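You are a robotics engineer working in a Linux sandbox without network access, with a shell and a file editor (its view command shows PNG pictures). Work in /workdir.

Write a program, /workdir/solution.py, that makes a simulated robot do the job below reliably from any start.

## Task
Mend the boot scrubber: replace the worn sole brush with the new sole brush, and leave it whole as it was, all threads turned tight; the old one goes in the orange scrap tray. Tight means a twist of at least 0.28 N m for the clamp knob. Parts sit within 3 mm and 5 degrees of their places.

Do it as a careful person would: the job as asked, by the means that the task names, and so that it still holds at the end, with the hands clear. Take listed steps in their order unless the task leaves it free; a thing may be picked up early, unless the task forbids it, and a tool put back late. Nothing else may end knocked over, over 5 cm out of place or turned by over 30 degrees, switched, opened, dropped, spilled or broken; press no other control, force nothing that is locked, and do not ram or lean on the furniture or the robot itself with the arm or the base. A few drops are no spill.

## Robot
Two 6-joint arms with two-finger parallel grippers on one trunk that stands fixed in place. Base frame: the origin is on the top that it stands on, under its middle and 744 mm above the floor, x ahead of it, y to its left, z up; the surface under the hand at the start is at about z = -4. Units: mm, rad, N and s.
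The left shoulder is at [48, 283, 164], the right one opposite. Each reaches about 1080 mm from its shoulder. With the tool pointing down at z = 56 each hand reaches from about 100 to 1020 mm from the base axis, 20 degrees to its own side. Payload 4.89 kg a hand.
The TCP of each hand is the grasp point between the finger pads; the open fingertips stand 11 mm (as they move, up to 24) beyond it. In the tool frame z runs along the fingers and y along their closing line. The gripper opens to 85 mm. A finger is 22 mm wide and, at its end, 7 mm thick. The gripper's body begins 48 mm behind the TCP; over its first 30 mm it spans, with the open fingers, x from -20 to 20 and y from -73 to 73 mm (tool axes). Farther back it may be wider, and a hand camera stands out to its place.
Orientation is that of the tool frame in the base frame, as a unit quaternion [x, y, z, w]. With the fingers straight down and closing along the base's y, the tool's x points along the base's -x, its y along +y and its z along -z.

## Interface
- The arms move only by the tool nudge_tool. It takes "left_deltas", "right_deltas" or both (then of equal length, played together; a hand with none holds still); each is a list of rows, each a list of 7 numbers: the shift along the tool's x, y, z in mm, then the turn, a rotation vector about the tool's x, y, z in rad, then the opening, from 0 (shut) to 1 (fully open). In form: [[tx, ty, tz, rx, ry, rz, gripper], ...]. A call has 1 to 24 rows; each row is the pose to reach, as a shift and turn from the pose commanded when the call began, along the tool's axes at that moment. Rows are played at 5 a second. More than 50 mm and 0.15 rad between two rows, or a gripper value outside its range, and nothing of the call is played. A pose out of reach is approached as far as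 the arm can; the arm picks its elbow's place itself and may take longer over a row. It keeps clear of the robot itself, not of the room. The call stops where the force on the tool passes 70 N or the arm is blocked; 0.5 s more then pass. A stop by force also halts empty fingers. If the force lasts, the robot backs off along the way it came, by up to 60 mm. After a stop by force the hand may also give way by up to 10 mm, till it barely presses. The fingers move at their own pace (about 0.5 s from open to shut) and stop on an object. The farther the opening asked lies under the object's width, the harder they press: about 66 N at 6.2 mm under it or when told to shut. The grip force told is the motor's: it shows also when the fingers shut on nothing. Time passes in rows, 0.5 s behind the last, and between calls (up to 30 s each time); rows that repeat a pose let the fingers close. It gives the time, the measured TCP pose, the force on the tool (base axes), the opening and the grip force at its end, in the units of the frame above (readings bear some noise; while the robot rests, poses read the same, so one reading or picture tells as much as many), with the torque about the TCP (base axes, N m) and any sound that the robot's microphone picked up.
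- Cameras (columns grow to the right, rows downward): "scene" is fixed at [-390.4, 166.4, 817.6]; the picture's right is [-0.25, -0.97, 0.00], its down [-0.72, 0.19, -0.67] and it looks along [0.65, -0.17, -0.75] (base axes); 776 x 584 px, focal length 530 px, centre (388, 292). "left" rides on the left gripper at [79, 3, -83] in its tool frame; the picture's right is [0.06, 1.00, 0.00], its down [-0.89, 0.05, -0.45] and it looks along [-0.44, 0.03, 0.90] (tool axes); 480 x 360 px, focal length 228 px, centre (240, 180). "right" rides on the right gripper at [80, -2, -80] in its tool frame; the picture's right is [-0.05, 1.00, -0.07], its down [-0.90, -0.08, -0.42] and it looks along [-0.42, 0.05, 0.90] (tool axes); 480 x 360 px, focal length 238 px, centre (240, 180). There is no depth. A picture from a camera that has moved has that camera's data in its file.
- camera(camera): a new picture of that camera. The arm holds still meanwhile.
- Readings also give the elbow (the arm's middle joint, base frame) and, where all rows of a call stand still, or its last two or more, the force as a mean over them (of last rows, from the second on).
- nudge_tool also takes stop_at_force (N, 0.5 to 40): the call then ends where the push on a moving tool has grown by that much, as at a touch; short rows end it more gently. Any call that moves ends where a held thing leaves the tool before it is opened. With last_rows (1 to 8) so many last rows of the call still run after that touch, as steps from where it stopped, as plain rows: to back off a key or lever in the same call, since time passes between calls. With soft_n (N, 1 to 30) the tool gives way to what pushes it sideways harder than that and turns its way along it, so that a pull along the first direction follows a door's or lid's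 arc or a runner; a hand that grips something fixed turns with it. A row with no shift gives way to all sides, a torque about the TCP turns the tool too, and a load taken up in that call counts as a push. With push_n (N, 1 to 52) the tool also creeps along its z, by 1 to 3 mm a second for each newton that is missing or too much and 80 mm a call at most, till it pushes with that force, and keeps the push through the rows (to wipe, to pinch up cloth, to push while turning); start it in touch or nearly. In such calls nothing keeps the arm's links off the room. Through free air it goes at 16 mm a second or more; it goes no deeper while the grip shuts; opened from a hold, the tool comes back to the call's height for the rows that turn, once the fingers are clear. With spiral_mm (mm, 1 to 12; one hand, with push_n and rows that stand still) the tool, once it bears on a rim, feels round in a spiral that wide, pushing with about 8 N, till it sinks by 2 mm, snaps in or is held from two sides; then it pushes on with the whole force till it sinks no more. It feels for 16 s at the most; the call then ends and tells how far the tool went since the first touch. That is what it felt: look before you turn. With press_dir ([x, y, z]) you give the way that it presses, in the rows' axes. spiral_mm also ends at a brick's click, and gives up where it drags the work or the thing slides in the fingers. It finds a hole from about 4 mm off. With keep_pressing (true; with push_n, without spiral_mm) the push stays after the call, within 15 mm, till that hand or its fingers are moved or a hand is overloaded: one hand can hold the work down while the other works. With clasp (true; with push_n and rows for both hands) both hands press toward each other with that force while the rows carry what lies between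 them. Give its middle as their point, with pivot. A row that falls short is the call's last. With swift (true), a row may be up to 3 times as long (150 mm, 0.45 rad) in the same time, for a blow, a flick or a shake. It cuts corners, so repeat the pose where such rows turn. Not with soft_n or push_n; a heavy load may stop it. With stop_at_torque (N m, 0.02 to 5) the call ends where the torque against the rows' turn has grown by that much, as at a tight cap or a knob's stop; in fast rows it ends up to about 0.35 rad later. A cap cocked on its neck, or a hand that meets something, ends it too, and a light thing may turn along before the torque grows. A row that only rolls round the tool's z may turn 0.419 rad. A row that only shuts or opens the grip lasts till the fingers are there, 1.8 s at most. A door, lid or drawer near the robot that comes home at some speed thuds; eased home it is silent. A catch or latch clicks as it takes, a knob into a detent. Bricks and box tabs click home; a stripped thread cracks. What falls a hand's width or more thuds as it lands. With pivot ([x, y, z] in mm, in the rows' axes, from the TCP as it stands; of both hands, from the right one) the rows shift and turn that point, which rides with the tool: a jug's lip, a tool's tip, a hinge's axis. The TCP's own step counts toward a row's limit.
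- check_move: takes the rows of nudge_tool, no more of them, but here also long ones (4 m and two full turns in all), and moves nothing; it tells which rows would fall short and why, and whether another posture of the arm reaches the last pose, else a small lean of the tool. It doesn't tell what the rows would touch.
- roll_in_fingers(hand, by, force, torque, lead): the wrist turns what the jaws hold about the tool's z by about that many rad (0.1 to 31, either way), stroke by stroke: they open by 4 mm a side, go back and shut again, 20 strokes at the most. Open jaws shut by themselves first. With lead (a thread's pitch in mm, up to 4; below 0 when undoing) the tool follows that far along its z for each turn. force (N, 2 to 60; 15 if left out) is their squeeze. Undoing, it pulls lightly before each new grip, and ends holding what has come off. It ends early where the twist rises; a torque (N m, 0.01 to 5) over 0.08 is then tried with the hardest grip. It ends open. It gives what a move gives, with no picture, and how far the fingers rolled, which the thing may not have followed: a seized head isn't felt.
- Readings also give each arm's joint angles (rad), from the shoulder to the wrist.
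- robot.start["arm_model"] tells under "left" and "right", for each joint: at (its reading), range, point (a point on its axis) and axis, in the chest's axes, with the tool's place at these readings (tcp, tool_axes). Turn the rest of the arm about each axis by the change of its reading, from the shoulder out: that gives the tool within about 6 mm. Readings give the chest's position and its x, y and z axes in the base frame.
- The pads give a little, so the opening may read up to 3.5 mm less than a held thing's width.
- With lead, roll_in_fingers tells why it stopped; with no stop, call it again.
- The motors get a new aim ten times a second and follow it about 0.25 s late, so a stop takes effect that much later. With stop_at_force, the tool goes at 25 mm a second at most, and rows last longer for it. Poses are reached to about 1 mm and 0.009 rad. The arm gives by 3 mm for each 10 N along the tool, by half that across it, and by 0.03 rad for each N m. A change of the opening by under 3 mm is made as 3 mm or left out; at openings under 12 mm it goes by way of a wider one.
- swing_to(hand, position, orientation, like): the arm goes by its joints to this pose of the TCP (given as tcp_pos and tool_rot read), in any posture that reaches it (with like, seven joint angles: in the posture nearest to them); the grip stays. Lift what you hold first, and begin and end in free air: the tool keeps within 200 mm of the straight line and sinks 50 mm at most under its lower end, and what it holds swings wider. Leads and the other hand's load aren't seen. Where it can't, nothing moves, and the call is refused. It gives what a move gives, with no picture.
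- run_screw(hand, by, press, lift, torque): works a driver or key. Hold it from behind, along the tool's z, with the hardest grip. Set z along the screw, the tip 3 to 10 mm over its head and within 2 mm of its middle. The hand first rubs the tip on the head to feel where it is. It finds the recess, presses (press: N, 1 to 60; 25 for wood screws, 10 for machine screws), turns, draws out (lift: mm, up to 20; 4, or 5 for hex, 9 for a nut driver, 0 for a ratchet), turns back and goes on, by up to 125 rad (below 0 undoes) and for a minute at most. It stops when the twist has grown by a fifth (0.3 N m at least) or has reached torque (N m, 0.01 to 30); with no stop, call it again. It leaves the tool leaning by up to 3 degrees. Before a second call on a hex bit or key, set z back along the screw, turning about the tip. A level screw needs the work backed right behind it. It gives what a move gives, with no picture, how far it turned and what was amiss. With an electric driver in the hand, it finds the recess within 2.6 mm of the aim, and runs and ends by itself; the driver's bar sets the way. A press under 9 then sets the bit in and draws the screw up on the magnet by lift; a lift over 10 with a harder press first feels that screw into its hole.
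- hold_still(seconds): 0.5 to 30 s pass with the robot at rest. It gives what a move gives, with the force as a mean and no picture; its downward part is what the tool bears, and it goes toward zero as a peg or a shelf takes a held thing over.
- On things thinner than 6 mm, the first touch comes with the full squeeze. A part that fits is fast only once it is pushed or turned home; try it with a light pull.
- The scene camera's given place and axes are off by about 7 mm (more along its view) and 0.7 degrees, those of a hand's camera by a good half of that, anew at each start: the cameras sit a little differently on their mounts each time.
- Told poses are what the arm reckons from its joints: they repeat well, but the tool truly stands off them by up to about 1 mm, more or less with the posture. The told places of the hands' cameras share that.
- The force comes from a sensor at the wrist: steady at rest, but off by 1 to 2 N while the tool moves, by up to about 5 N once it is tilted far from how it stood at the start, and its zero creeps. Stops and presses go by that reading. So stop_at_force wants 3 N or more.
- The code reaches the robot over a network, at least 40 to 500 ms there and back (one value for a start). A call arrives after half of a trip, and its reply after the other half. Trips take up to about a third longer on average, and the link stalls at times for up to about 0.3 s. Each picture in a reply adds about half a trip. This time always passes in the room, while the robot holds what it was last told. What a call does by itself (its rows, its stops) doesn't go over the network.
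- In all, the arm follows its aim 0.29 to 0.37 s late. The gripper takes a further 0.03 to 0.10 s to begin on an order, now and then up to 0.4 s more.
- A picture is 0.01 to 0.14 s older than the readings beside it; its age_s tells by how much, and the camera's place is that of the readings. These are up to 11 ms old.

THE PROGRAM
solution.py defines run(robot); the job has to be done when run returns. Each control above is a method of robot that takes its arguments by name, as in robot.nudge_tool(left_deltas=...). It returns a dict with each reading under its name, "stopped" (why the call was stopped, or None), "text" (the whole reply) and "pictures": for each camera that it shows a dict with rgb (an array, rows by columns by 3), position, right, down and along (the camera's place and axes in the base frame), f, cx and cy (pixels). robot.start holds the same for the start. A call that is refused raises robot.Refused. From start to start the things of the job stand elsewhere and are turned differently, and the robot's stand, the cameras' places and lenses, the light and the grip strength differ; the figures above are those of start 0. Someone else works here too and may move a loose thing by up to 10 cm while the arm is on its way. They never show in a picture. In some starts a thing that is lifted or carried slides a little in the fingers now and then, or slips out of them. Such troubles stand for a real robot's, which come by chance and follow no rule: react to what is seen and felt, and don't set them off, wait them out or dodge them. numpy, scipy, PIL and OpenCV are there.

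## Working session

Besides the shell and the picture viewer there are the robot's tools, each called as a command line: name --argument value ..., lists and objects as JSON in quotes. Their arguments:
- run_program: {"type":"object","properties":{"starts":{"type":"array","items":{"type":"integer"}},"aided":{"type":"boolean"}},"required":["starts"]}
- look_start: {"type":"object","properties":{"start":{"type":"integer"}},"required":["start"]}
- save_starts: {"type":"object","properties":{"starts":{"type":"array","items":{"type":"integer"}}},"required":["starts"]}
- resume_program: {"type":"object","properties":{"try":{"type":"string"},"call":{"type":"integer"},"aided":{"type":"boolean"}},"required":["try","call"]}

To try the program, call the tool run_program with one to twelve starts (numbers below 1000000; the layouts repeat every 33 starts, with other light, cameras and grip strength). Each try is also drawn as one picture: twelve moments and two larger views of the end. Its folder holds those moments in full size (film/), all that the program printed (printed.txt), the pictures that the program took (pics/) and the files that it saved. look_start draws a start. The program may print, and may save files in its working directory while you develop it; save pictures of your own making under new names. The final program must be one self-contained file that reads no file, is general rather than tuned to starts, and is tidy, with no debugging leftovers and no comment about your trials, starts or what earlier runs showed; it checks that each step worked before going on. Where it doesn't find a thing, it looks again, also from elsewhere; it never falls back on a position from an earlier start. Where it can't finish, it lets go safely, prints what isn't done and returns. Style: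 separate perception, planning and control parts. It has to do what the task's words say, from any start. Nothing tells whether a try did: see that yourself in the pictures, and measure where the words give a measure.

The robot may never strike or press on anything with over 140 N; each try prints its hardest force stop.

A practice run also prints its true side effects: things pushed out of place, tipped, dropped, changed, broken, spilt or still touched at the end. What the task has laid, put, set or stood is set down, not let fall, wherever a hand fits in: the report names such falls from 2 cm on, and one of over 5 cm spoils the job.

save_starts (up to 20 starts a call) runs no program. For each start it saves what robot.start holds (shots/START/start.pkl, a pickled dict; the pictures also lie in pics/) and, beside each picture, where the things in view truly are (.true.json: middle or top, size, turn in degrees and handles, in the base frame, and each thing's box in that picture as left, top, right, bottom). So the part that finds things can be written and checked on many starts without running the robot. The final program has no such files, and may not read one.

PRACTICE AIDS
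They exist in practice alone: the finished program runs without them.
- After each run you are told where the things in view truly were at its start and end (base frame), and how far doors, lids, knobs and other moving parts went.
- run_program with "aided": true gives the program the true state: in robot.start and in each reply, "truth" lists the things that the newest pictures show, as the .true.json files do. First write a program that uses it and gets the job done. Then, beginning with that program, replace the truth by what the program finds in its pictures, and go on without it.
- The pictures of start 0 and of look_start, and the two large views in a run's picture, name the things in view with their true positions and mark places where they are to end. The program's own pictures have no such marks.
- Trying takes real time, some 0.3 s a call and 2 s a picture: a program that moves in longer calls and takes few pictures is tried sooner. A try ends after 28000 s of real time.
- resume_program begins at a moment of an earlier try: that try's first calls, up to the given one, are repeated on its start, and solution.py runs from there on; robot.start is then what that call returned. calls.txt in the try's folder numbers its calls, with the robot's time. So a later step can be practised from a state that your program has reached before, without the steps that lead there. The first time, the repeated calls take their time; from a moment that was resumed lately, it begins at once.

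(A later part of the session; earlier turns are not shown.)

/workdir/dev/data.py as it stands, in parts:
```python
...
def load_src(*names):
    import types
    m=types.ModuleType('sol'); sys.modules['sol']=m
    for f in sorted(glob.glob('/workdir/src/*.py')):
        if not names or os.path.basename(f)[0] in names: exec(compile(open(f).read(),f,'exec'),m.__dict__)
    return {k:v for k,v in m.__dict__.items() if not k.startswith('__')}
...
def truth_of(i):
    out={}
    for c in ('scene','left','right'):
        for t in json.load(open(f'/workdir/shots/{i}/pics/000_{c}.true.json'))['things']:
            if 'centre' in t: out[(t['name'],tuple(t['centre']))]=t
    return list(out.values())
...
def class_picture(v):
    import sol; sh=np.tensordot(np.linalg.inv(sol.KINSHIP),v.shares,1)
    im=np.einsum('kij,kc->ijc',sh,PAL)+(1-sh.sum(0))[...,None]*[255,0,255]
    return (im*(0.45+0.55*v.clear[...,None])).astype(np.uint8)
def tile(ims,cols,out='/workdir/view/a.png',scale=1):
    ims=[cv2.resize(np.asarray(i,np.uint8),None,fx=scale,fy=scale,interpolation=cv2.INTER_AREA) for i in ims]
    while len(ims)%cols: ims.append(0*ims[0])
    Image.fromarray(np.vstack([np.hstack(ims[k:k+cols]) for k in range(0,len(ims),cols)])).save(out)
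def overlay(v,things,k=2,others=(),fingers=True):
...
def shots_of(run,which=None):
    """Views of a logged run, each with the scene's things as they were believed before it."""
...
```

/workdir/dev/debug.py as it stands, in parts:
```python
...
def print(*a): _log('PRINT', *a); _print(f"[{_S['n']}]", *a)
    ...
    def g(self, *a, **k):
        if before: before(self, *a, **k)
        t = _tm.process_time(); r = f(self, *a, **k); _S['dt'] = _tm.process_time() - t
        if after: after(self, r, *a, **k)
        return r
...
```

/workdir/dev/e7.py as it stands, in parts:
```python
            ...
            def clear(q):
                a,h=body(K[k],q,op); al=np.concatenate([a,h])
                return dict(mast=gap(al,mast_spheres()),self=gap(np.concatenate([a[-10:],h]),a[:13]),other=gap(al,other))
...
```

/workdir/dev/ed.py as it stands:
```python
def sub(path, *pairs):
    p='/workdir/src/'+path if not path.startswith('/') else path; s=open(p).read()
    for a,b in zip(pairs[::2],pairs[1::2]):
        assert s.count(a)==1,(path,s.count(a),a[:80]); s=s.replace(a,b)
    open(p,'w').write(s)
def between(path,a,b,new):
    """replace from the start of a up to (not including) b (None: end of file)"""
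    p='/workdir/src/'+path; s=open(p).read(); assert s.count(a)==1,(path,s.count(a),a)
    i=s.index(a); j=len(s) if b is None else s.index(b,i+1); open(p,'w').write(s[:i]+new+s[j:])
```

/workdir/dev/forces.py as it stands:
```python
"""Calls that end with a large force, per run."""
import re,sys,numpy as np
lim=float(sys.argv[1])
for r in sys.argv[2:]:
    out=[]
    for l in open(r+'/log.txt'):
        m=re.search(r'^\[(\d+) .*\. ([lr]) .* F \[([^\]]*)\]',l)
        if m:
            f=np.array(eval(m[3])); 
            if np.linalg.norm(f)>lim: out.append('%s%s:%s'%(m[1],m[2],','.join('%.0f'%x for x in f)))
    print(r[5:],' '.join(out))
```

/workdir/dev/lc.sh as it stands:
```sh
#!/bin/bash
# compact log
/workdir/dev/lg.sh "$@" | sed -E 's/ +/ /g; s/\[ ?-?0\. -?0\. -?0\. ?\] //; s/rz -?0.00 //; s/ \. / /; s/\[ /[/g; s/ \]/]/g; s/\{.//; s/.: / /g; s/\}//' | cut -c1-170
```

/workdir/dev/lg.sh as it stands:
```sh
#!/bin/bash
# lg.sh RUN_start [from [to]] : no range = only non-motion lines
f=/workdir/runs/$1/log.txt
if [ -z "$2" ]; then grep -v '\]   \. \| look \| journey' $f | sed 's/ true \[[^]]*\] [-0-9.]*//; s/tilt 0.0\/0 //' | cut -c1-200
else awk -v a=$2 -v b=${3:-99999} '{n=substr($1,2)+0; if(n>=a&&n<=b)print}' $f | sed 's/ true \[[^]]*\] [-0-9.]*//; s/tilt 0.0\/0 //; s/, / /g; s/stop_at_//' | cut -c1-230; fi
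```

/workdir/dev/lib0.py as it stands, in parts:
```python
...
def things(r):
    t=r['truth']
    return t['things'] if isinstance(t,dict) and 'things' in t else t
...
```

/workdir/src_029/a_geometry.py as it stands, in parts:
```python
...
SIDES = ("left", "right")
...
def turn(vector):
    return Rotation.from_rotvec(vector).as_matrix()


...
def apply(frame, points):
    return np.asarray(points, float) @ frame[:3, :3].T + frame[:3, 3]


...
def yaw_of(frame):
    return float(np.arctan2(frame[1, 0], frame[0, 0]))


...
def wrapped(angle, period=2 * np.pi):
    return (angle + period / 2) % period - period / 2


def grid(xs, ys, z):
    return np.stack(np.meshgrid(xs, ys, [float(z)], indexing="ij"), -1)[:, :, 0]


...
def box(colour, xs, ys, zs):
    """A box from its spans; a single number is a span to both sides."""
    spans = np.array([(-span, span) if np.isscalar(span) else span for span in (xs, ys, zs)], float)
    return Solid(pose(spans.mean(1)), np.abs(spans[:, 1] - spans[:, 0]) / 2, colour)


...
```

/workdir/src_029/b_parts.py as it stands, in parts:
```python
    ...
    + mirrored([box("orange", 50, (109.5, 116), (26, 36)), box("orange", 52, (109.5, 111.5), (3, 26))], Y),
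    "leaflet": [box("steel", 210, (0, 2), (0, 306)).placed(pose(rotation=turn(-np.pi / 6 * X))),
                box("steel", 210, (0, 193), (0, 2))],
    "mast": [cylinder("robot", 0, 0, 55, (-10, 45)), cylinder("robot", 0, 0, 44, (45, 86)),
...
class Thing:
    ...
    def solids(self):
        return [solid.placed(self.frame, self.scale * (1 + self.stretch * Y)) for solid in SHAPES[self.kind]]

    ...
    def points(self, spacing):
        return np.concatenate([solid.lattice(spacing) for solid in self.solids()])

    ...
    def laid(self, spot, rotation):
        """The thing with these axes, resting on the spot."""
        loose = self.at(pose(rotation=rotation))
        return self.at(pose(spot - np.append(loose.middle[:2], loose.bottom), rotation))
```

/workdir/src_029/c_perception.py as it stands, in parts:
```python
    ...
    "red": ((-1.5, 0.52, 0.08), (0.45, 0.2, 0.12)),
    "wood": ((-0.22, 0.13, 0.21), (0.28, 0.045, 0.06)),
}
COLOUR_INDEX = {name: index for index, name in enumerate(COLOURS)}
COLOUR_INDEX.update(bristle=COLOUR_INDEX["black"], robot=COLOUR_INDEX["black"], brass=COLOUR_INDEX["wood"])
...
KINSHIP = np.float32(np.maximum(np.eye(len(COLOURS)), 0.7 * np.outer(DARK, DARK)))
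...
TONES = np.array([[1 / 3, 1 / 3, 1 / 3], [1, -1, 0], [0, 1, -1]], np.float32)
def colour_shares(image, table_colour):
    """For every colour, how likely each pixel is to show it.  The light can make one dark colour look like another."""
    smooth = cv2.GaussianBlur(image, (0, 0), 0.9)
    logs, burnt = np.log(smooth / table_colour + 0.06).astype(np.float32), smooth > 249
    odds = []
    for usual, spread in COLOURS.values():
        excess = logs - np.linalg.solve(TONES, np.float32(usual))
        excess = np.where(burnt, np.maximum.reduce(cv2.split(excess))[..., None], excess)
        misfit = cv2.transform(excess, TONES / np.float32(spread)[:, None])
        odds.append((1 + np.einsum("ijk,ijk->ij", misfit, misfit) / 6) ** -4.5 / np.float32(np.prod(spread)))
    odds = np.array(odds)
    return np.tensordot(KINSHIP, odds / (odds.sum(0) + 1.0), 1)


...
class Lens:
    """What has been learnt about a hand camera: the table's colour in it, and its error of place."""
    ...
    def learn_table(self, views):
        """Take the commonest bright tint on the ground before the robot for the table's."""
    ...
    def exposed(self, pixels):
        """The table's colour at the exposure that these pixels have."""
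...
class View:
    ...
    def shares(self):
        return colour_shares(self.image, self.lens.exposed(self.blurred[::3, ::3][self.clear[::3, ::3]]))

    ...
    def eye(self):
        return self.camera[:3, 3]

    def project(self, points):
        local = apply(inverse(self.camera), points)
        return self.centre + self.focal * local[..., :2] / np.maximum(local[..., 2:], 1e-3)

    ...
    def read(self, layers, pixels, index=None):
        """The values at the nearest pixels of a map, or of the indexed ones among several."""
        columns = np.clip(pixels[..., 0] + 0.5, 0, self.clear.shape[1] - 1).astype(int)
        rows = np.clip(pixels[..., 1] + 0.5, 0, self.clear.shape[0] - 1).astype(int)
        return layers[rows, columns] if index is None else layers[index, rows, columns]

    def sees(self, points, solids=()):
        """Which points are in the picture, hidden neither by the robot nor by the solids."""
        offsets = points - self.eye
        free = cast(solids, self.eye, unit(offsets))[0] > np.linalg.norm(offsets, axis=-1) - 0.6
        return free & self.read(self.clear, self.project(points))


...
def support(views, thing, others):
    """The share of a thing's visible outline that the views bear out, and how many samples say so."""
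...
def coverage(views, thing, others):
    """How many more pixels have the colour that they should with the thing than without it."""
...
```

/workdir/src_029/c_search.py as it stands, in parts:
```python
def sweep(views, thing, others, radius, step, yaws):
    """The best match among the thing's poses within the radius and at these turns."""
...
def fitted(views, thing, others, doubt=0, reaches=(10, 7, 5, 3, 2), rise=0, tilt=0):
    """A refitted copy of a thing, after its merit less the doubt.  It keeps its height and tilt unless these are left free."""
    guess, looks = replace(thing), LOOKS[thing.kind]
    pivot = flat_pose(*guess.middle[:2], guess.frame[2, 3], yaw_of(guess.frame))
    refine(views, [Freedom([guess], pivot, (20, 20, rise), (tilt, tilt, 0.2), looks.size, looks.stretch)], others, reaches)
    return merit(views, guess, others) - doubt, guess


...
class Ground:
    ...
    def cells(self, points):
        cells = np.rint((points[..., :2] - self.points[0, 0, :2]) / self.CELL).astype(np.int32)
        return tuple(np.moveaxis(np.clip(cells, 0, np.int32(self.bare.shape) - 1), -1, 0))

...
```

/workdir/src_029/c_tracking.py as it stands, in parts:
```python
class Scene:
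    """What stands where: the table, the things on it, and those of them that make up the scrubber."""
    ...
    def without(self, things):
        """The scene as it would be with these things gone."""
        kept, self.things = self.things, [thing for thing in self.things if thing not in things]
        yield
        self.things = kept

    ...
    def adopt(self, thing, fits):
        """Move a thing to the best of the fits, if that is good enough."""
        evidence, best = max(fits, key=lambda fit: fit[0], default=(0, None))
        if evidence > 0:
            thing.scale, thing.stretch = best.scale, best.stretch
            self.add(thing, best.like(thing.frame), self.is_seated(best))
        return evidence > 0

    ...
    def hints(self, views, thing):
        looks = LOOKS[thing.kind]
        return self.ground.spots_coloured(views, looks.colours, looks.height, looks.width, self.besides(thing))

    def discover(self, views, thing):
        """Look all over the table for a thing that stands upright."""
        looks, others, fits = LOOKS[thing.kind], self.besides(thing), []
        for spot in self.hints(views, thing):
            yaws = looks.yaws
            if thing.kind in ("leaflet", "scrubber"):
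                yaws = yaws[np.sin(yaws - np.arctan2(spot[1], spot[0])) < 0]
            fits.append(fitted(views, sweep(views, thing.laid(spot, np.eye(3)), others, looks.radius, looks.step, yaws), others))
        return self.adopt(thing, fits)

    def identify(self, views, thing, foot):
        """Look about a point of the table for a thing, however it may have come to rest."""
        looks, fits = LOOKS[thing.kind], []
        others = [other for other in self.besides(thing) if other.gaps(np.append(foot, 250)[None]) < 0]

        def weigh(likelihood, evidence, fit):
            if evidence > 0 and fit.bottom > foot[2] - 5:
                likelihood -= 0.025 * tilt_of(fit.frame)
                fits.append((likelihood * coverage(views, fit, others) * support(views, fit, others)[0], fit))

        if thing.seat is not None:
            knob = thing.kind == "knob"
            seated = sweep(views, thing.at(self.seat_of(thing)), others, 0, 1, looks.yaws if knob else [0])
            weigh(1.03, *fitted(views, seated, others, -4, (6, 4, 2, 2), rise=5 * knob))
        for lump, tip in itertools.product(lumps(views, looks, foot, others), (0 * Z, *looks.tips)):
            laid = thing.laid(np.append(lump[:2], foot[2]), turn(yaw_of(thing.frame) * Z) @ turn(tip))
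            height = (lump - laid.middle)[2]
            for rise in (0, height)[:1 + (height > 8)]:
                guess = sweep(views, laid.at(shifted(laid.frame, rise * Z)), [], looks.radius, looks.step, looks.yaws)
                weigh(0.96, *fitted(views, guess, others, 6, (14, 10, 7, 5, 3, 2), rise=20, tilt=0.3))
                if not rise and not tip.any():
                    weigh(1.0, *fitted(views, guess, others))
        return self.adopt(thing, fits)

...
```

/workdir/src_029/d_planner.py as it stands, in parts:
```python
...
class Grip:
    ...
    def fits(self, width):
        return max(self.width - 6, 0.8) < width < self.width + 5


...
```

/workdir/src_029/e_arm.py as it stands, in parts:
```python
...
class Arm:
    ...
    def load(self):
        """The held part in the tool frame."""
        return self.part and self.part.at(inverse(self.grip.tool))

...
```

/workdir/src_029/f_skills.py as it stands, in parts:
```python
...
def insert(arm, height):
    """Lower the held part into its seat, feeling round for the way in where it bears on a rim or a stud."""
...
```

```bash
cd /workdir && for r in runs/028_* runs/029_*; do python3 - $r <<'EOF'
import sys,pickle,numpy as np
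r=sys.argv[1]; L=[l for l in open(r+'/log.txt') if 'leaflet' in l]
t=next((t for rec in pickle.load(open(r+'/views.pkl','rb')) for t in rec['truth'] if t['name']=='scrubber leaflet' and 'centre' in t),None)
print(r[5:],L[-1].strip()[7:],t['centre'],t['yaw'],t['size'])
EOF
done
```

```text
028_start10 discover True leaflet at [ 541.8 -153.3  123.8] yaw -99.8 tilt 0.0 sup 0.89 283 1.3s [548.0, -151.0, 122.0] -100.0 [414.0, 190.0, 262.0]
028_start11 discover True leaflet at [ 562.2 -153.1  132. ] yaw -77.7 tilt 0.0 sup 0.96 227 1.4s [564.0, -150.0, 135.0] -78.0 [437.0, 200.0, 276.0]
028_start12 discover True leaflet err [ 0.7 -2.2 -2.6] yaw -0.4 tilt 0.0/0 true [491.0, -136.0, 135.0] -88.0 sup 0.98 307 2.6s [491.0, -136.0, 135.0] -88.0 [437.0, 200.0, 276.0]
028_start13 discover True leaflet err [-1.3 -0.4 -2.3] yaw -0.2 tilt 0.0/0 true [510.0, -239.0, 123.0] -100.0 sup 0.89 218 1.6s [510.0, -239.0, 123.0] -100.0 [394.0, 181.0, 249.0]
028_start14 discover True leaflet at [ 589.  -179.4  130.3] yaw -95.8 tilt 0.0 sup 1.00 236 2.7s [585.0, -181.0, 129.0] -96.0 [424.0, 194.0, 268.0]
028_start15 discover True leaflet at [582.8  59.2 123.9] yaw -77.1 tilt 0.0 sup 0.99 232 1.4s [580.0, 61.0, 124.0] -76.0 [401.0, 184.0, 253.0]
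028_start16 discover True leaflet at [ 585.2 -181.2  129. ] yaw -85.8 tilt 0.0 sup 0.84 187 1.3s [590.0, -191.0, 132.0] -86.0 [444.0, 204.0, 280.0]
028_start17 discover True leaflet at [621.4 -86.3 138.9] yaw -80.0 tilt 0.0 sup 0.89 232 4.1s [615.0, -87.0, 138.0] -80.0 [450.0, 206.0, 284.0]
028_start18 discover True leaflet at [558.4 -73.2 119.6] yaw -84.9 tilt 0.0 sup 0.84 332 1.6s [563.0, -79.0, 120.0] -85.0 [404.0, 185.0, 255.0]
028_start19 discover True leaflet at [538.9  77.  133.6] yaw -82.2 tilt 0.0 sup 0.98 275 4.4s [540.0, 78.0, 131.0] -82.0 [439.0, 201.0, 277.0]
028_start2 discover True leaflet at [528.   -7.6 135.8] yaw -73.3 tilt 0.0 sup 0.97 284 1.5s [528.0, -5.0, 139.0] -73.0 [446.0, 204.0, 282.0]
028_start5 discover True leaflet at [ 604.8 -194.9  117.4] yaw -89.3 tilt 0.0 sup 0.92 210 1.3s [610.0, -199.0, 117.0] -89.0 [391.0, 179.0, 247.0]
029_start14 discover True leaflet at [ 589.  -179.4  130.3] yaw -95.8 tilt 0.0 sup 1.00 236 2.7s [585.0, -181.0, 129.0] -96.0 [424.0, 194.0, 268.0]
029_start20 discover True leaflet at [ 582.2 -171.3  137.8] yaw -98.7 tilt 0.0 sup 0.91 204 3.4s [583.0, -168.0, 141.0] -99.0 [446.0, 205.0, 282.0]
029_start21 discover True leaflet at [602.  -20.4 117.1] yaw -87.2 tilt 0.0 sup 0.94 235 1.3s [604.0, -28.0, 114.0] -87.0 [392.0, 180.0, 248.0]
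029_start22 discover True leaflet err [-1.3  3.  -1.9] yaw -0.0 tilt 0.0/0 true [465.0, 13.0, 133.0] -95.0 sup 0.89 317 2.5s [465.0, 13.0, 133.0] -95.0 [422.0, 193.0, 266.0]
029_start23 discover True leaflet err [-236.3  907.6    4.6] yaw -10.3 tilt 0.0/0 true [491.0, -112.0, 122.0] -81.0 sup 0.61 58 3.6s [491.0, -112.0, 122.0] -81.0 [396.0, 181.0, 250.0]
029_start24 discover True leaflet at [592.4 -49.7 121.3] yaw -95.8 tilt 0.0 sup 0.99 258 3.6s [592.0, -47.0, 119.0] -96.0 [398.0, 183.0, 252.0]
029_start25 discover True leaflet err [-4.3 -1.7 -2.8] yaw -0.7 tilt 0.0/0 true [453.0, -19.0, 122.0] -56.0 sup 0.99 334 1.5s [453.0, -19.0, 122.0] -56.0 [389.0, 178.0, 246.0]
029_start26 discover True leaflet at [ 555.8 -145.   131.7] yaw -104.3 tilt 0.0 sup 0.55 232 2.4s [560.0, -132.0, 142.0] -104.0 [450.0, 206.0, 284.0]
029_start27 discover True leaflet at [622.3   1.  125.2] yaw -81.4 tilt 0.0 sup 0.67 248 2.8s [621.0, 18.0, 139.0] -82.0 [445.0, 204.0, 281.0]
029_start28 discover True leaflet at [603.9  31.  120.1] yaw -98.3 tilt 0.0 sup 0.98 238 2.5s [596.0, 30.0, 121.0] -98.0 [390.0, 179.0, 246.0]
029_start29 discover True leaflet at [582.7 -37.2 130. ] yaw -74.5 tilt 0.0 sup 0.85 259 3.6s [583.0, -35.0, 128.0] -74.0 [419.0, 192.0, 264.0]
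029_start30 discover True leaflet at [577.5 -10.9 128.4] yaw -76.2 tilt 0.0 sup 0.84 296 1.3s [577.0, -11.0, 122.0] -77.0 [418.0, 192.0, 264.0]
```

```bash
cd /workdir && cat > dev/t26.py <<'EOF'
import sys; sys.path.insert(0,'/workdir/dev')
from data import *
globals().update(load_src()); import sol; np.set_printoptions(precision=1,suppress=True,linewidth=200)
def fresh(run,n=4):
    recs=pickle.load(open(f'/workdir/runs/{run}/views.pkl','rb'))
    sh=shots_of(run,[x['n'] for x in recs[:n]]); lens={s:Lens() for s in SIDES}
    for s in sh: s.view.lens=lens[s.rec['side']]
    tr={}
    for r in recs[:12]:
        for t in r['truth']:
            if 'centre' in t: tr.setdefault(t['name'],t)
    return [s.view for s in sh],tr
if __name__=='__main__':
    ims=[]
    for run in sys.argv[1:]:
        V,tr=fresh(run); sc=Scene(V); lf=sc.things[1]; print(lf.middle,tr['scrubber leaflet']['centre'])
        with sc.without(sc.things[1:]): print(sc.hints(V,lf))
        ims+=[overlay(v,[lf],1,[],False) for v in V]+[class_picture(v) for v in V]
    tile(ims,4,scale=0.8)
EOF
python3 dev/t26.py 029_start23 029_start26
```

```text
Traceback (most recent call last):
  File "/workdir/dev/t26.py", line 16, in <module>
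    V,tr=fresh(run); sc=Scene(V); lf=sc.things[1]; print(lf.middle,tr['scrubber leaflet']['centre'])
                        ~~~~~^^^
  File "/workdir/src/c_tracking.py", line 12, in __init__
    raise Trouble(f"the {thing.kind} was not found")
sol.Trouble: the leaflet was not found
```

View /workdir/view/a.png

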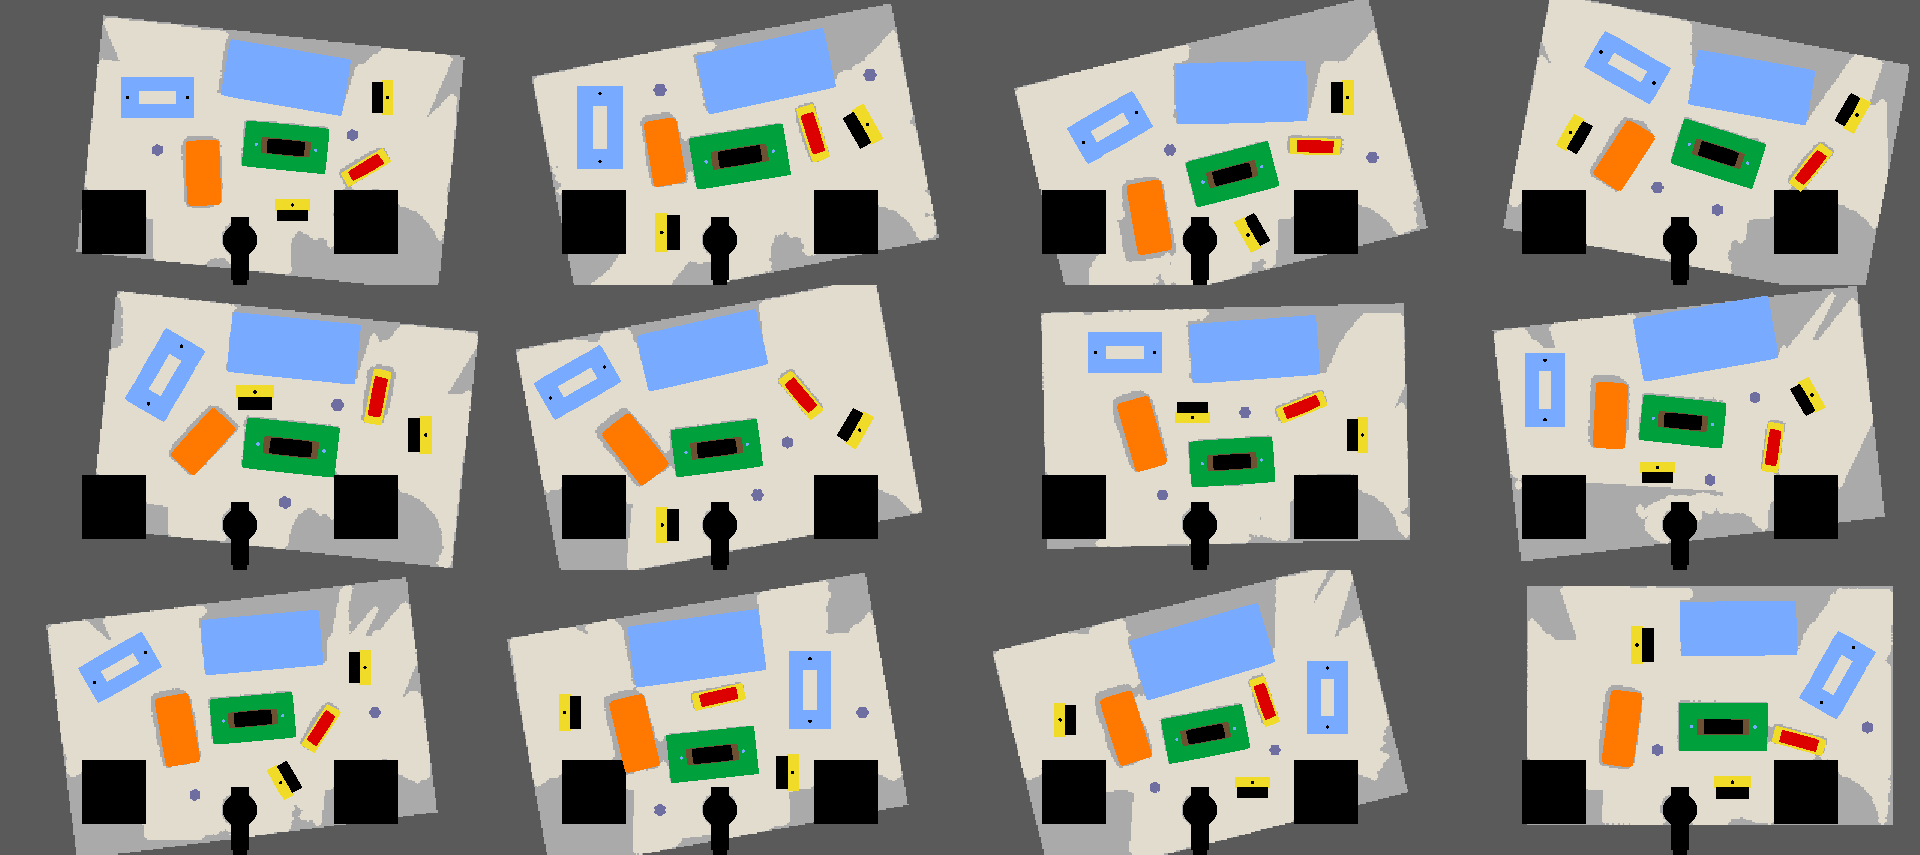

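```bash
cd /workdir && grep -a "leaflet\|PRINT" runs/029_start23/log.txt | head -5 | cut -c1-200; python3 - <<'EOF'
import sys; sys.path.insert(0,'/workdir/dev')
from t26 import *
ims=[]
for run in ('029_start23','029_start26'):
    V,tr=fresh(run); sc=Scene(V,False); t=tr['scrubber leaflet']
    lf=Thing('leaflet',np.eye(4),t['size'][0]/420); lf=lf.laid(np.array([*t['centre'][:2],sc.ground.height]),turn(np.radians(t['yaw'])*Z))
    with sc.without(sc.things[1:]): print(sc.hints(V,lf),support(V,lf,[]),[l.table_colour for l in {v.lens for v in V}])
    ims+=[overlay(v,[lf],1,[],False) for v in V]+[class_picture(v) for v in V]
tile(ims,4,scale=0.8)
EOF
```

```text
[7 6s] discover True leaflet err [-236.3  907.6    4.6] yaw -10.3 tilt 0.0/0 true [491.0, -112.0, 122.0] -81.0 sup 0.61 58 3.6s
[201 482s] PRINT Trying again: the fingers did not close on the part.
[[490.  -50.   -2.8]
 [220.  590.   -2.8]
 [240.  -50.   -2.8]] (np.float64(0.2593871245375353), np.float64(269.0)) [array([183.6, 188.7, 179.5], dtype=float32), array([213. , 200.2, 182. ], dtype=float32)]
[[650.  -50.    0.9]
 [310.  560.    0.9]] (np.float64(0.7593111774604309), np.float64(203.0)) [array([207.8, 197.6, 193.9], dtype=float32), array([191.1, 178.8, 173.8], dtype=float32)]
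```

View /workdir/view/a.png

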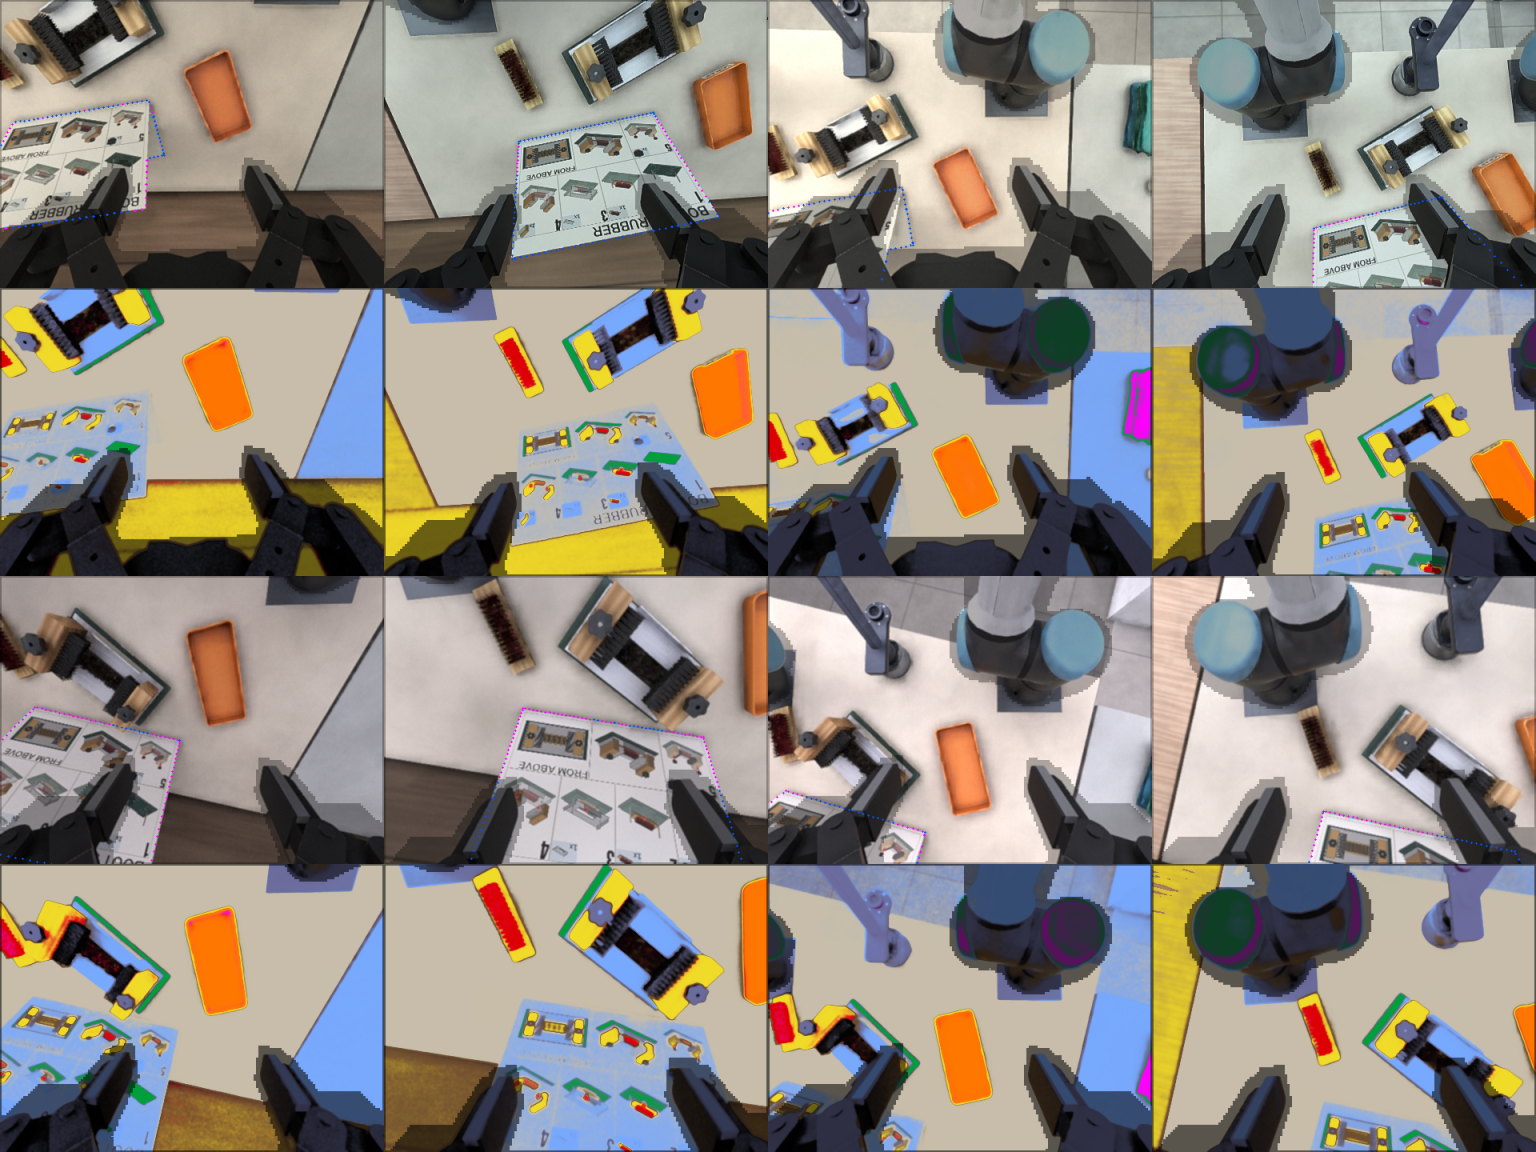

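```bash
cd /workdir && cat > dev/t27.py <<'EOF'
import sys; sys.path.insert(0,'/workdir/dev')
from t26 import *
def surveys():
    seen={}
    for d in sorted(glob.glob('/workdir/runs/*/views.pkl')):
        run=d.split('/')[-2]; recs=pickle.load(open(d,'rb'))
        if len(recs)>=8 and recs[0]['n']<5 and recs[0]['truth']: seen[int(run.split('start')[1])]=run
    return [seen[k] for k in sorted(seen)]
def true_leaflet(run,tr):
    t=tr.get('scrubber leaflet') or next(t for t in truth_of(int(run.split('start')[1])) if t['name']=='scrubber leaflet')
    return Thing('leaflet',np.eye(4),t['size'][0]/420).laid(np.array([*t['centre'][:2],t['centre'][2]-t['size'][2]/2]),turn(np.radians(t['yaw'])*Z))
if __name__=='__main__':
  np.set_printoptions(precision=3)
  for run in surveys():
    V,tr=fresh(run); lf=true_leaflet(run,tr)
    for l in {v.lens for v in V}: l.learn_table([v for v in V if v.lens is l])
    s=lf.solids()[0]; P=apply(s.frame,grid(np.linspace(-.97,.97,50),np.linspace(-.97,.97,40),0).reshape(-1,3)[:,[0,2,1]]*s.half); out=[]
    for v in V[:2]:
        px=v.read(v.blurred,v.project(P))[v.sees(P)]
        if len(px)<100: continue
        px=px[px.sum(1)>np.percentile(px.sum(1),55)]; tc=v.lens.exposed(v.blurred[::3, ::3][v.clear[::3, ::3]])
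        out.append(np.median(np.log(px/tc+0.06)@TONES.T,0))
    print(run,*out)
EOF
python3 dev/t27.py
```

```text
027_start0 [ 0.235 -0.032 -0.038] [ 0.099 -0.031 -0.033]
025_start1 [ 0.29  -0.05  -0.053] [ 0.192 -0.048 -0.002]
028_start2 [ 0.311 -0.017 -0.084] [ 0.255 -0.015 -0.069]
025_start3 [ 0.253 -0.034 -0.064] [ 0.279 -0.042 -0.062]
027_start4 [ 0.323 -0.027 -0.07 ] [ 0.315 -0.029 -0.069]
028_start5 [ 0.217 -0.098 -0.053] [ 0.31  -0.033 -0.063]
025_start6 [ 0.21  -0.012 -0.071] [ 0.178 -0.013 -0.069]
027_start7 [ 0.403 -0.015 -0.086] [ 0.325 -0.016 -0.079]
027_start8 [ 0.153 -0.021 -0.083] [ 0.186 -0.065 -0.063]
027_start9 [ 0.205 -0.051 -0.079] [ 0.201 -0.052 -0.063]
028_start10 [ 0.098 -0.019 -0.084] [ 0.094 -0.022 -0.081]
028_start11 [ 0.335 -0.02  -0.067] [ 0.343 -0.032 -0.071]
028_start12 [ 0.17  -0.051 -0.055] [ 0.123 -0.055 -0.064]
028_start13 [ 0.095 -0.022 -0.07 ] [ 0.09  -0.022 -0.063]
029_start14 [ 0.198  0.025 -0.109] [ 0.118 -0.02  -0.102]
028_start15 [ 0.28  -0.01  -0.067] [ 0.236 -0.009 -0.066]
028_start16 [ 0.305 -0.013 -0.125] [ 0.284 -0.023 -0.105]
028_start17 [ 0.14  -0.009 -0.061] [ 0.098 -0.027 -0.066]
028_start18 [ 0.333 -0.021 -0.08 ] [ 0.333 -0.015 -0.081]
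028_start19 [ 0.354 -0.026 -0.066] [ 0.319 -0.019 -0.062]
029_start20 [ 0.291 -0.033 -0.043] [ 0.305 -0.03  -0.046]
029_start21 [ 0.102 -0.013 -0.091] [ 0.167 -0.014 -0.092]
029_start22 [ 0.172 -0.03  -0.056] [ 0.145 -0.044 -0.063]
029_start23 [ 0.223 -0.038 -0.021] [ 0.158 -0.033 -0.023]
029_start24 [ 0.238 -0.02  -0.073] [ 0.231 -0.019 -0.065]
029_start25 [ 0.239 -0.064 -0.12 ] [ 0.121 -0.018 -0.123]
029_start26 [ 0.126 -0.028 -0.044] [ 0.128 -0.028 -0.039]
029_start27 [ 0.095 -0.014 -0.08 ] [ 0.093 -0.013 -0.081]
029_start28 [ 0.251 -0.033 -0.08 ] [ 0.236 -0.035 -0.099]
029_start29 [ 0.194 -0.011 -0.067] [ 0.175 -0.006 -0.058]
029_start30 [ 0.241 -0.019 -0.07 ] [ 0.197 -0.019 -0.059]
```

```bash
cd /workdir && cat > /tmp/e.py <<'EOF'
import sys; sys.path.insert(0,'/workdir/dev')
from ed import *
sub('c_perception.py','''    "wood": ((-0.22, 0.13, 0.21), (0.28, 0.045, 0.06)),
''','''    "wood": ((-0.22, 0.13, 0.21), (0.28, 0.045, 0.06)),
    "paper": ((0.2, -0.028, -0.06), (0.2, 0.018, 0.028)),
''',
'''    odds = np.array(odds)
    return np.tensordot(KINSHIP, odds / (odds.sum(0) + 1.0), 1)
''','''    *odds, paper = odds
    total = sum(odds) + 1.0
    # Paper is so like steel and the table that it must not take from their shares.
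    return np.tensordot(KINSHIP, [*(odds / total), (paper + odds[COLOUR_INDEX["steel"]]) / (paper + total)], 1)
''')
sub('b_parts.py','''[box("steel", 210, (0, 2), (0, 306))''','''[box("paper", 210, (0, 2), (0, 306))''','''box("steel", 210, (0, 193), (0, 2))''','''box("paper", 210, (0, 193), (0, 2))''')
EOF
python3 /tmp/e.py; cat > dev/t28.py <<'EOF'
import sys; sys.path.insert(0,'/workdir/dev')
from t27 import *
runs=sys.argv[2:] or surveys()
for run in runs[int(sys.argv[1])::2] if sys.argv[1]!='a' else runs:
    V,tr=fresh(run); t=true_leaflet(run,tr); F=[]; f=sol.fitted
    def spy(views,thing,others,*a,**k):
        r=f(views,thing,others,*a,**k)
        if thing.kind=='leaflet': F.append((r[1],others))
        return r
    sol.fitted=spy; sc=Scene(V,False); sol.fitted=f
    lf=sc.things[1]
    print(run,lf.kind[:2],lf.middle-t.middle,'%.0f s%.2f'%(np.degrees(wrapped(yaw_of(lf.frame)-yaw_of(t.frame))),lf.scale/t.scale),'|',*['d%.0f %.2f/%.0f c%.0f t%.2f;'%(np.linalg.norm(g.middle-t.middle),*support(V,g,o),coverage(V,g,o)/1000,sc.ground.top[sc.ground.cells(g.points(40))].mean()) for g,o in F],flush=True)
EOF
(python3 dev/t28.py 0 > /tmp/s1.txt 2>&1 & python3 dev/t28.py 1 > /tmp/s2.txt 2>&1; wait); cat /tmp/s1.txt /tmp/s2.txt
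```

```text
027_start0 le [1.6 1.4 0.5] 0 s1.00 | d2 0.95/346 c29 t1.00;
028_start2 le [ 0.7 -2.2 -2.8] -0 s0.99 | d4 0.99/283 c49 t1.00;
027_start4 le [ 5.7  0.3 -2.6] -0 s1.01 | d6 0.99/264 c38 t1.00;
025_start6 le [4.1 1.2 0.7] 0 s1.03 | d4 0.85/204 c35 t1.00; d477 0.19/249 c-5 t1.00;
027_start8 le [ 0.7 -6.8  2.9] -0 s0.99 | d7 0.83/224 c32 t1.00; d925 0.52/78 c14 t0.00;
028_start10 le [-5.8  0.9  1.7] 0 s0.97 | d6 0.97/269 c45 t1.00;
028_start12 le [ 0.4 -2.3 -2.8] -1 s0.99 | d4 0.95/287 c48 t1.00; d931 0.17/77 c11 t0.00;
029_start14 le [3.8 1.6 1. ] 0 s1.00 | d4 0.99/229 c43 t1.00; d559 0.11/144 c-7 t0.88;
028_start16 le [ 1.4 -1.7  3.9] 0 s1.00 | d4 0.99/164 c32 t1.00;
028_start18 le [-4.4  6.1 -1. ] 0 s0.96 | d8 0.63/305 c37 t1.00; d8 0.63/305 c37 t1.00;
029_start20 le [-0.7 -3.4 -3.4] 0 s1.00 | d5 0.99/204 c24 t1.00; d961 0.61/61 c11 t0.00; d522 0.08/257 c-27 t1.00;
029_start22 le [-1.3  3.  -2.6] -0 s1.01 | d4 0.98/300 c59 t1.00; d817 0.26/61 c9 t0.00;
029_start24 le [ 0.3 -2.9  2.3] 0 s0.99 | d4 1.00/232 c33 t1.00; d888 0.58/64 c12 t0.00; d650 0.21/176 c-5 t0.61;
029_start26 le [-12.6 -23.4 -18.5] -0 s0.90 | d32 0.59/236 c23 t1.00; d926 0.74/42 c9 t0.00;
029_start28 le [ 7.9  1.  -1.4] -0 s1.00 | d8 0.96/234 c32 t1.00; d667 0.09/210 c0 t0.85;
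029_start30 le [0.6 0.2 6. ] 1 s1.00 | d6 0.95/281 c37 t1.00;
025_start1 le [-0.4 -1.7 -1.9] -0 s0.99 | d3 0.98/183 c10 t1.00; d609 0.06/233 c-14 t0.81; d793 0.57/100 c10 t0.06;
025_start3 le [-3.7  3.1  3. ] -0 s0.98 | d6 0.96/282 c55 t1.00; d1011 0.66/50 c11 t0.00;
028_start5 le [-5.3  5.1  0.2] -0 s0.98 | d7 0.96/218 c24 t1.00;
027_start7 le [-2.   3.8 -2.7] -0 s0.99 | d5 0.93/376 c66 t1.00;
027_start9 le [ 2.7  0.8 -1.1] 0 s1.00 | d3 1.00/191 c34 t1.00; d824 0.70/80 c22 t0.00;
028_start11 le [ 0.4 -4.4 -2.3] 0 s0.99 | d5 0.95/222 c34 t1.00;
028_start13 le [-1.  -0.5 -2.7] -0 s1.00 | d3 0.98/220 c40 t1.00;
028_start15 le [ 2.9 -1.9 -0.6] -1 s1.01 | d4 0.96/240 c35 t1.00;
028_start17 le [ -8.8  22.9 -15. ] -0 s0.89 | d29 0.77/239 c25 t1.00; d818 0.61/89 c20 t0.00; d165 0.43/378 c3 t0.97;
028_start19 le [-1.1 -0.9  2.1] -0 s0.99 | d3 0.99/270 c53 t1.00; d495 0.45/310 c-4 t0.83;
029_start21 le [-1.9  7.6  3. ] -0 s0.97 | d8 0.80/232 c35 t1.00;
029_start23 le [-1.2  0.2 -2.1] 2 s0.99 | d2 0.65/271 c6 t1.00; d930 0.53/62 c8 t0.00; d389 0.28/287 c-12 t1.00;
029_start25 le [-4.4 -1.7 -2.9] -1 s1.00 | d6 0.96/331 c59 t1.00;
029_start27 le [  1.2 -17.8 -14.8] 0 s0.91 | d23 0.61/242 c39 t1.00; d674 0.09/144 c-2 t0.66; d509 0.29/244 c1 t1.00;
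029_start29 le [-1.8 -2.   1.9] -0 s1.01 | d3 0.93/263 c29 t1.00; d820 0.62/68 c12 t0.00; d432 0.49/342 c0 t1.00;
```

```bash
cd /workdir && cat > /tmp/e.py <<'EOF'
import sys; sys.path.insert(0,'/workdir/dev')
from ed import *
between('c_tracking.py','        for spot in self.hints(views, thing):','    def identify','''        for spot, size in itertools.product(self.hints(views, thing), {1 - looks.size, 1 + looks.size}):
            yaws, laid = looks.yaws, replace(thing, scale=thing.scale * size).laid(spot, np.eye(3))
            if thing.kind in ("leaflet", "scrubber"):
                yaws = yaws[np.sin(yaws - np.arctan2(spot[1], spot[0])) < 0]
            guess = sweep(views, laid, others, looks.radius, looks.step, yaws)
            if self.ground.top[self.ground.cells(guess.points(40))].mean() > 0.4:
                fits.append(fitted(views, guess, others))
        return self.adopt(thing, fits)

''')
EOF
python3 /tmp/e.py; (python3 dev/t28.py 0 > /tmp/s1.txt 2>&1 & python3 dev/t28.py 1 > /tmp/s2.txt 2>&1; wait); cat /tmp/s1.txt /tmp/s2.txt | cut -c1-150
```

```text
027_start0 le [1.6 1.4 0.5] 0 s1.00 | d2 0.96/346 c29 t1.00; d2 0.95/346 c29 t1.00;
028_start2 le [ 0.7 -2.2 -2.8] -0 s0.99 | d31 0.60/264 c42 t1.00; d4 0.99/283 c49 t1.00;
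027_start4 le [ 5.8  0.3 -2.6] -0 s1.01 | d6 0.99/264 c38 t1.00; d6 0.99/264 c38 t1.00;
025_start6 le [4.1 1.2 0.7] 0 s1.03 | d4 0.85/204 c35 t1.00; d4 0.86/204 c35 t1.00; d468 0.19/252 c-4 t1.00; d578 0.06/272 c-17 t0.89;
027_start8 le [ 0.7 -6.8  2.9] -0 s0.99 | d16 0.55/284 c29 t1.00; d7 0.83/224 c32 t1.00;
028_start10 le [-5.8  0.7  1.7] 0 s0.97 | d6 0.96/269 c44 t1.00; d6 0.91/266 c44 t1.00;
028_start12 le [ 0.3 -2.3 -2.8] -1 s0.99 | d23 0.73/276 c42 t1.00; d4 0.96/287 c48 t1.00;
029_start14 le [3.8 1.7 1.1] 0 s1.00 | d23 0.71/232 c37 t1.00; d4 0.99/229 c43 t1.00; d575 0.09/113 c-6 t0.83; d559 0.13/158 c-10 t0.99;
028_start16 le [ 1.4 -1.6  4. ] 0 s1.00 | d36 0.67/205 c29 t1.00; d5 0.99/164 c32 t1.00;
028_start18 le [-4.3  6.  -1.1] 0 s0.96 | d8 0.64/305 c37 t1.00; d3 0.98/305 c41 t1.00; d8 0.64/305 c37 t1.00; d8 0.64/305 c37 t1.00;
029_start20 le [-0.7 -3.4 -3.3] 0 s1.00 | d40 0.72/239 c20 t1.00; d5 0.99/204 c24 t1.00; d629 0.05/202 c-16 t0.95; d561 0.02/267 c-29 t0.96;
029_start22 le [-1.2  4.2 -3.1] -0 s1.01 | d5 0.98/300 c58 t1.00; d4 0.98/300 c59 t1.00;
029_start24 le [ 0.3 -2.9  2.3] 0 s0.99 | d4 1.00/232 c33 t1.00; d26 0.67/213 c31 t1.00; d643 0.22/159 c-5 t0.64; d566 0.12/277 c-30 t0.88;
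029_start26 le [ 3.3 -3.3 -3.8] -0 s1.00 | d32 0.63/229 c24 t1.00; d6 0.91/203 c27 t1.00;
029_start28 le [ 7.9  1.  -1.5] -0 s1.00 | d8 0.96/234 c32 t1.00; d36 0.69/234 c30 t1.00; d480 0.24/230 c-18 t1.00; d668 0.08/225 c-2 t0.88;
029_start30 le [0.6 0.2 6. ] 1 s1.00 | d6 0.95/281 c37 t1.00; d6 0.95/281 c37 t1.00;
025_start1 le [-0.4 -1.9 -1.7] -0 s0.99 | d33 0.77/218 c10 t1.00; d3 0.98/183 c10 t1.00; d650 0.05/253 c-15 t0.94; d611 0.04/279 c-18 t0.83;
025_start3 le [-3.8  3.   3.1] -0 s0.98 | d6 0.95/282 c55 t1.00; d6 0.96/282 c56 t1.00;
028_start5 le [-5.3  5.2  0.1] -0 s0.98 | d7 0.96/219 c24 t1.00; d7 0.97/217 c24 t1.00;
027_start7 le [-2.   3.9 -2.7] -0 s0.99 | d19 0.57/364 c59 t1.00; d5 0.92/376 c66 t1.00;
027_start9 le [ 2.7  0.7 -1. ] 0 s1.00 | d3 1.00/191 c34 t1.00; d3 1.00/191 c34 t1.00;
028_start11 le [ 0.4 -4.4 -2.3] 0 s0.99 | d18 0.71/261 c31 t1.00; d5 0.95/222 c34 t1.00;
028_start13 le [-1.  -0.5 -2.8] -0 s1.00 | d3 0.98/220 c40 t1.00; d27 0.82/168 c37 t1.00;
028_start15 le [ 2.9 -1.9 -0.7] -1 s1.01 | d4 0.96/240 c35 t1.00; d160 0.75/182 c17 t0.56;
028_start17 le [6.6 0.7 0.5] -0 s1.00 | d29 0.77/239 c25 t1.00; d7 0.98/230 c29 t1.00; d191 0.41/385 c2 t1.00; d274 0.34/409 c-17 t1.00;
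028_start19 le [-1.1 -0.9  2.1] -0 s0.99 | d25 0.64/312 c45 t1.00; d3 0.99/270 c53 t1.00; d461 0.51/270 c-5 t1.00; d487 0.39/307 c-7 t0.89;
029_start21 le [-1.9  7.6  2.9] -0 s0.97 | d8 0.80/232 c35 t1.00; d41 0.64/203 c32 t0.98;
029_start23 le [-1.4  0.2 -2.1] 2 s0.99 | d3 0.65/272 c6 t1.00; d3 0.65/269 c6 t1.00; d392 0.28/288 c-12 t1.00; d421 0.34/296 c-18 t1.00;
029_start25 le [-4.4 -1.7 -3. ] -1 s1.00 | d6 0.96/331 c59 t1.00; d3 0.96/331 c60 t1.00;
029_start27 le [ 6.6  1.6 -3.2] 1 s1.00 | d27 0.76/206 c40 t1.00; d7 0.90/208 c44 t1.00; d665 0.11/121 c-1 t0.77; d569 0.30/283 c-1 t0.79; d506 0.25/2
029_start29 le [-1.8 -2.   1.8] -0 s1.01 | d3 0.93/263 c29 t1.00; d3 0.93/263 c29 t1.00; d432 0.49/341 c0 t1.00; d533 0.54/255 c2 t0.82;
```

```bash
cd /workdir && grep -a "track\|identify\|PRINT" runs/029_start27/log.txt | awk '{n=substr($1,2)+0; if(n>=200&&n<=225)print}' | cut -c1-170; dev/lc.sh 029_start27 205 208; dev/lg.sh 029_start21 | grep -a -A3 PRINT; python3 dev/forces.py 15 runs/029_* | cut -c1-300
```

```text
[201 404s] track True frame err [-1.3 -0.6  1.9] yaw 0.6 tilt 0.0/0 true [228.0, -49.0, 40.0] -86.0 sup 0.98 160
[204 413s] track True side brush err [ 0.5 -1.4  1.6] yaw 0.2 tilt 0.0/0 true [399.0, 27.0, 37.0] 0.0 sup 0.94 89
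[206 417s] PRINT Trying again: the fingers met something on their way to the side brush.
[218 440s] identify True 3  side brush err [-0.5 -0.6  1.6] yaw 0.3 tilt 0.0/0 true [361.0, -17.0, 37.0] -4.0 sup 0.89 243 7.9s
[220 450s] track True side brush err [-0.5 -0.4  1.6] yaw 0.1 tilt 0.0/0 true [361.0, -17.0, 37.0] -4.0 sup 0.95 91
[223 454s] track True side brush err [ 0.  -2.2  1.6] yaw 0.2 tilt 0.0/0 true [361.0, -17.0, 37.0] -4.0 sup 0.93 132
[205 415s] l 4 [-0.6 -0.5 106.] rz 0.01 g 49 -> [383.1 25.4 105.7] F [0.6 0.3 0.2] T [-0.03 0.08 0.02] w 48.8 0.1 
[206 417s] l 4 [0. -0. 19.4] g 49 force 7 -> [383.5 25.8 96.5] F [0.9 -0.1 1.4] T [-0.02 0.13 -0.01] w 49.1 0.2 stopped in row 4 (left hand the force on th
[206 417s] PRINT Trying agai the fingers met something on their way to the side brush.
[207 418s] l 2 g 57 -> [383.5 25.8 96.5] F [0.68 0.17 0.23] T [-0.02 0.08 0.0] w 57.1 0.0 
[208 423s] l 21 [-0.1 0. -105.] g 57 force 30 -> [382.9 25.7 201.1] F [0.9 0.4 -0.4] T [-0.05 0.12 -0.02] w 57.1 0.1 
[209 480s] PRINT Trying again: the side brush slipped out of the fingers.
[219 500s] identify True 3  side brush err [ 0.1 -0.5 -0.9] yaw -0.0 tilt 38.4/40 sup 0.93 302 4.2s
[219 500s] PLAN side brush ('right', array([ 0. ,  0. , 88.7]), 'cost 0', 'to', array([357.1,  84.1,  20. ])) 0.7s
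[222 514s] track True side brush err [-0.2 -0.  -0.9] yaw 0.6 tilt 38.4/40 sup 0.92 96
--
[229 526s] PRINT Trying again: the side brush slipped out of the fingers.
[240 550s] identify True 3  side brush err [ 0.5 -0.  -1. ] yaw 0.3 tilt 39.0/40 sup 0.93 290 4.4s
[240 550s] PLAN side brush ('right', array([ 0. ,  0. , 88.7]), 'cost 0', 'to', array([357.1,  84.1,  20. ])) 0.9s
[243 566s] track True side brush err [ 0.3  0.7 -1. ] yaw 0.4 tilt 39.0/40 sup 0.92 96
029_start14 
029_start20 
029_start21 
029_start22 
029_start23 149r:-8,4,30 412r:6,5,-16
029_start24 
029_start25 
029_start26 
029_start27 
029_start28 
029_start29 
029_start30 
```

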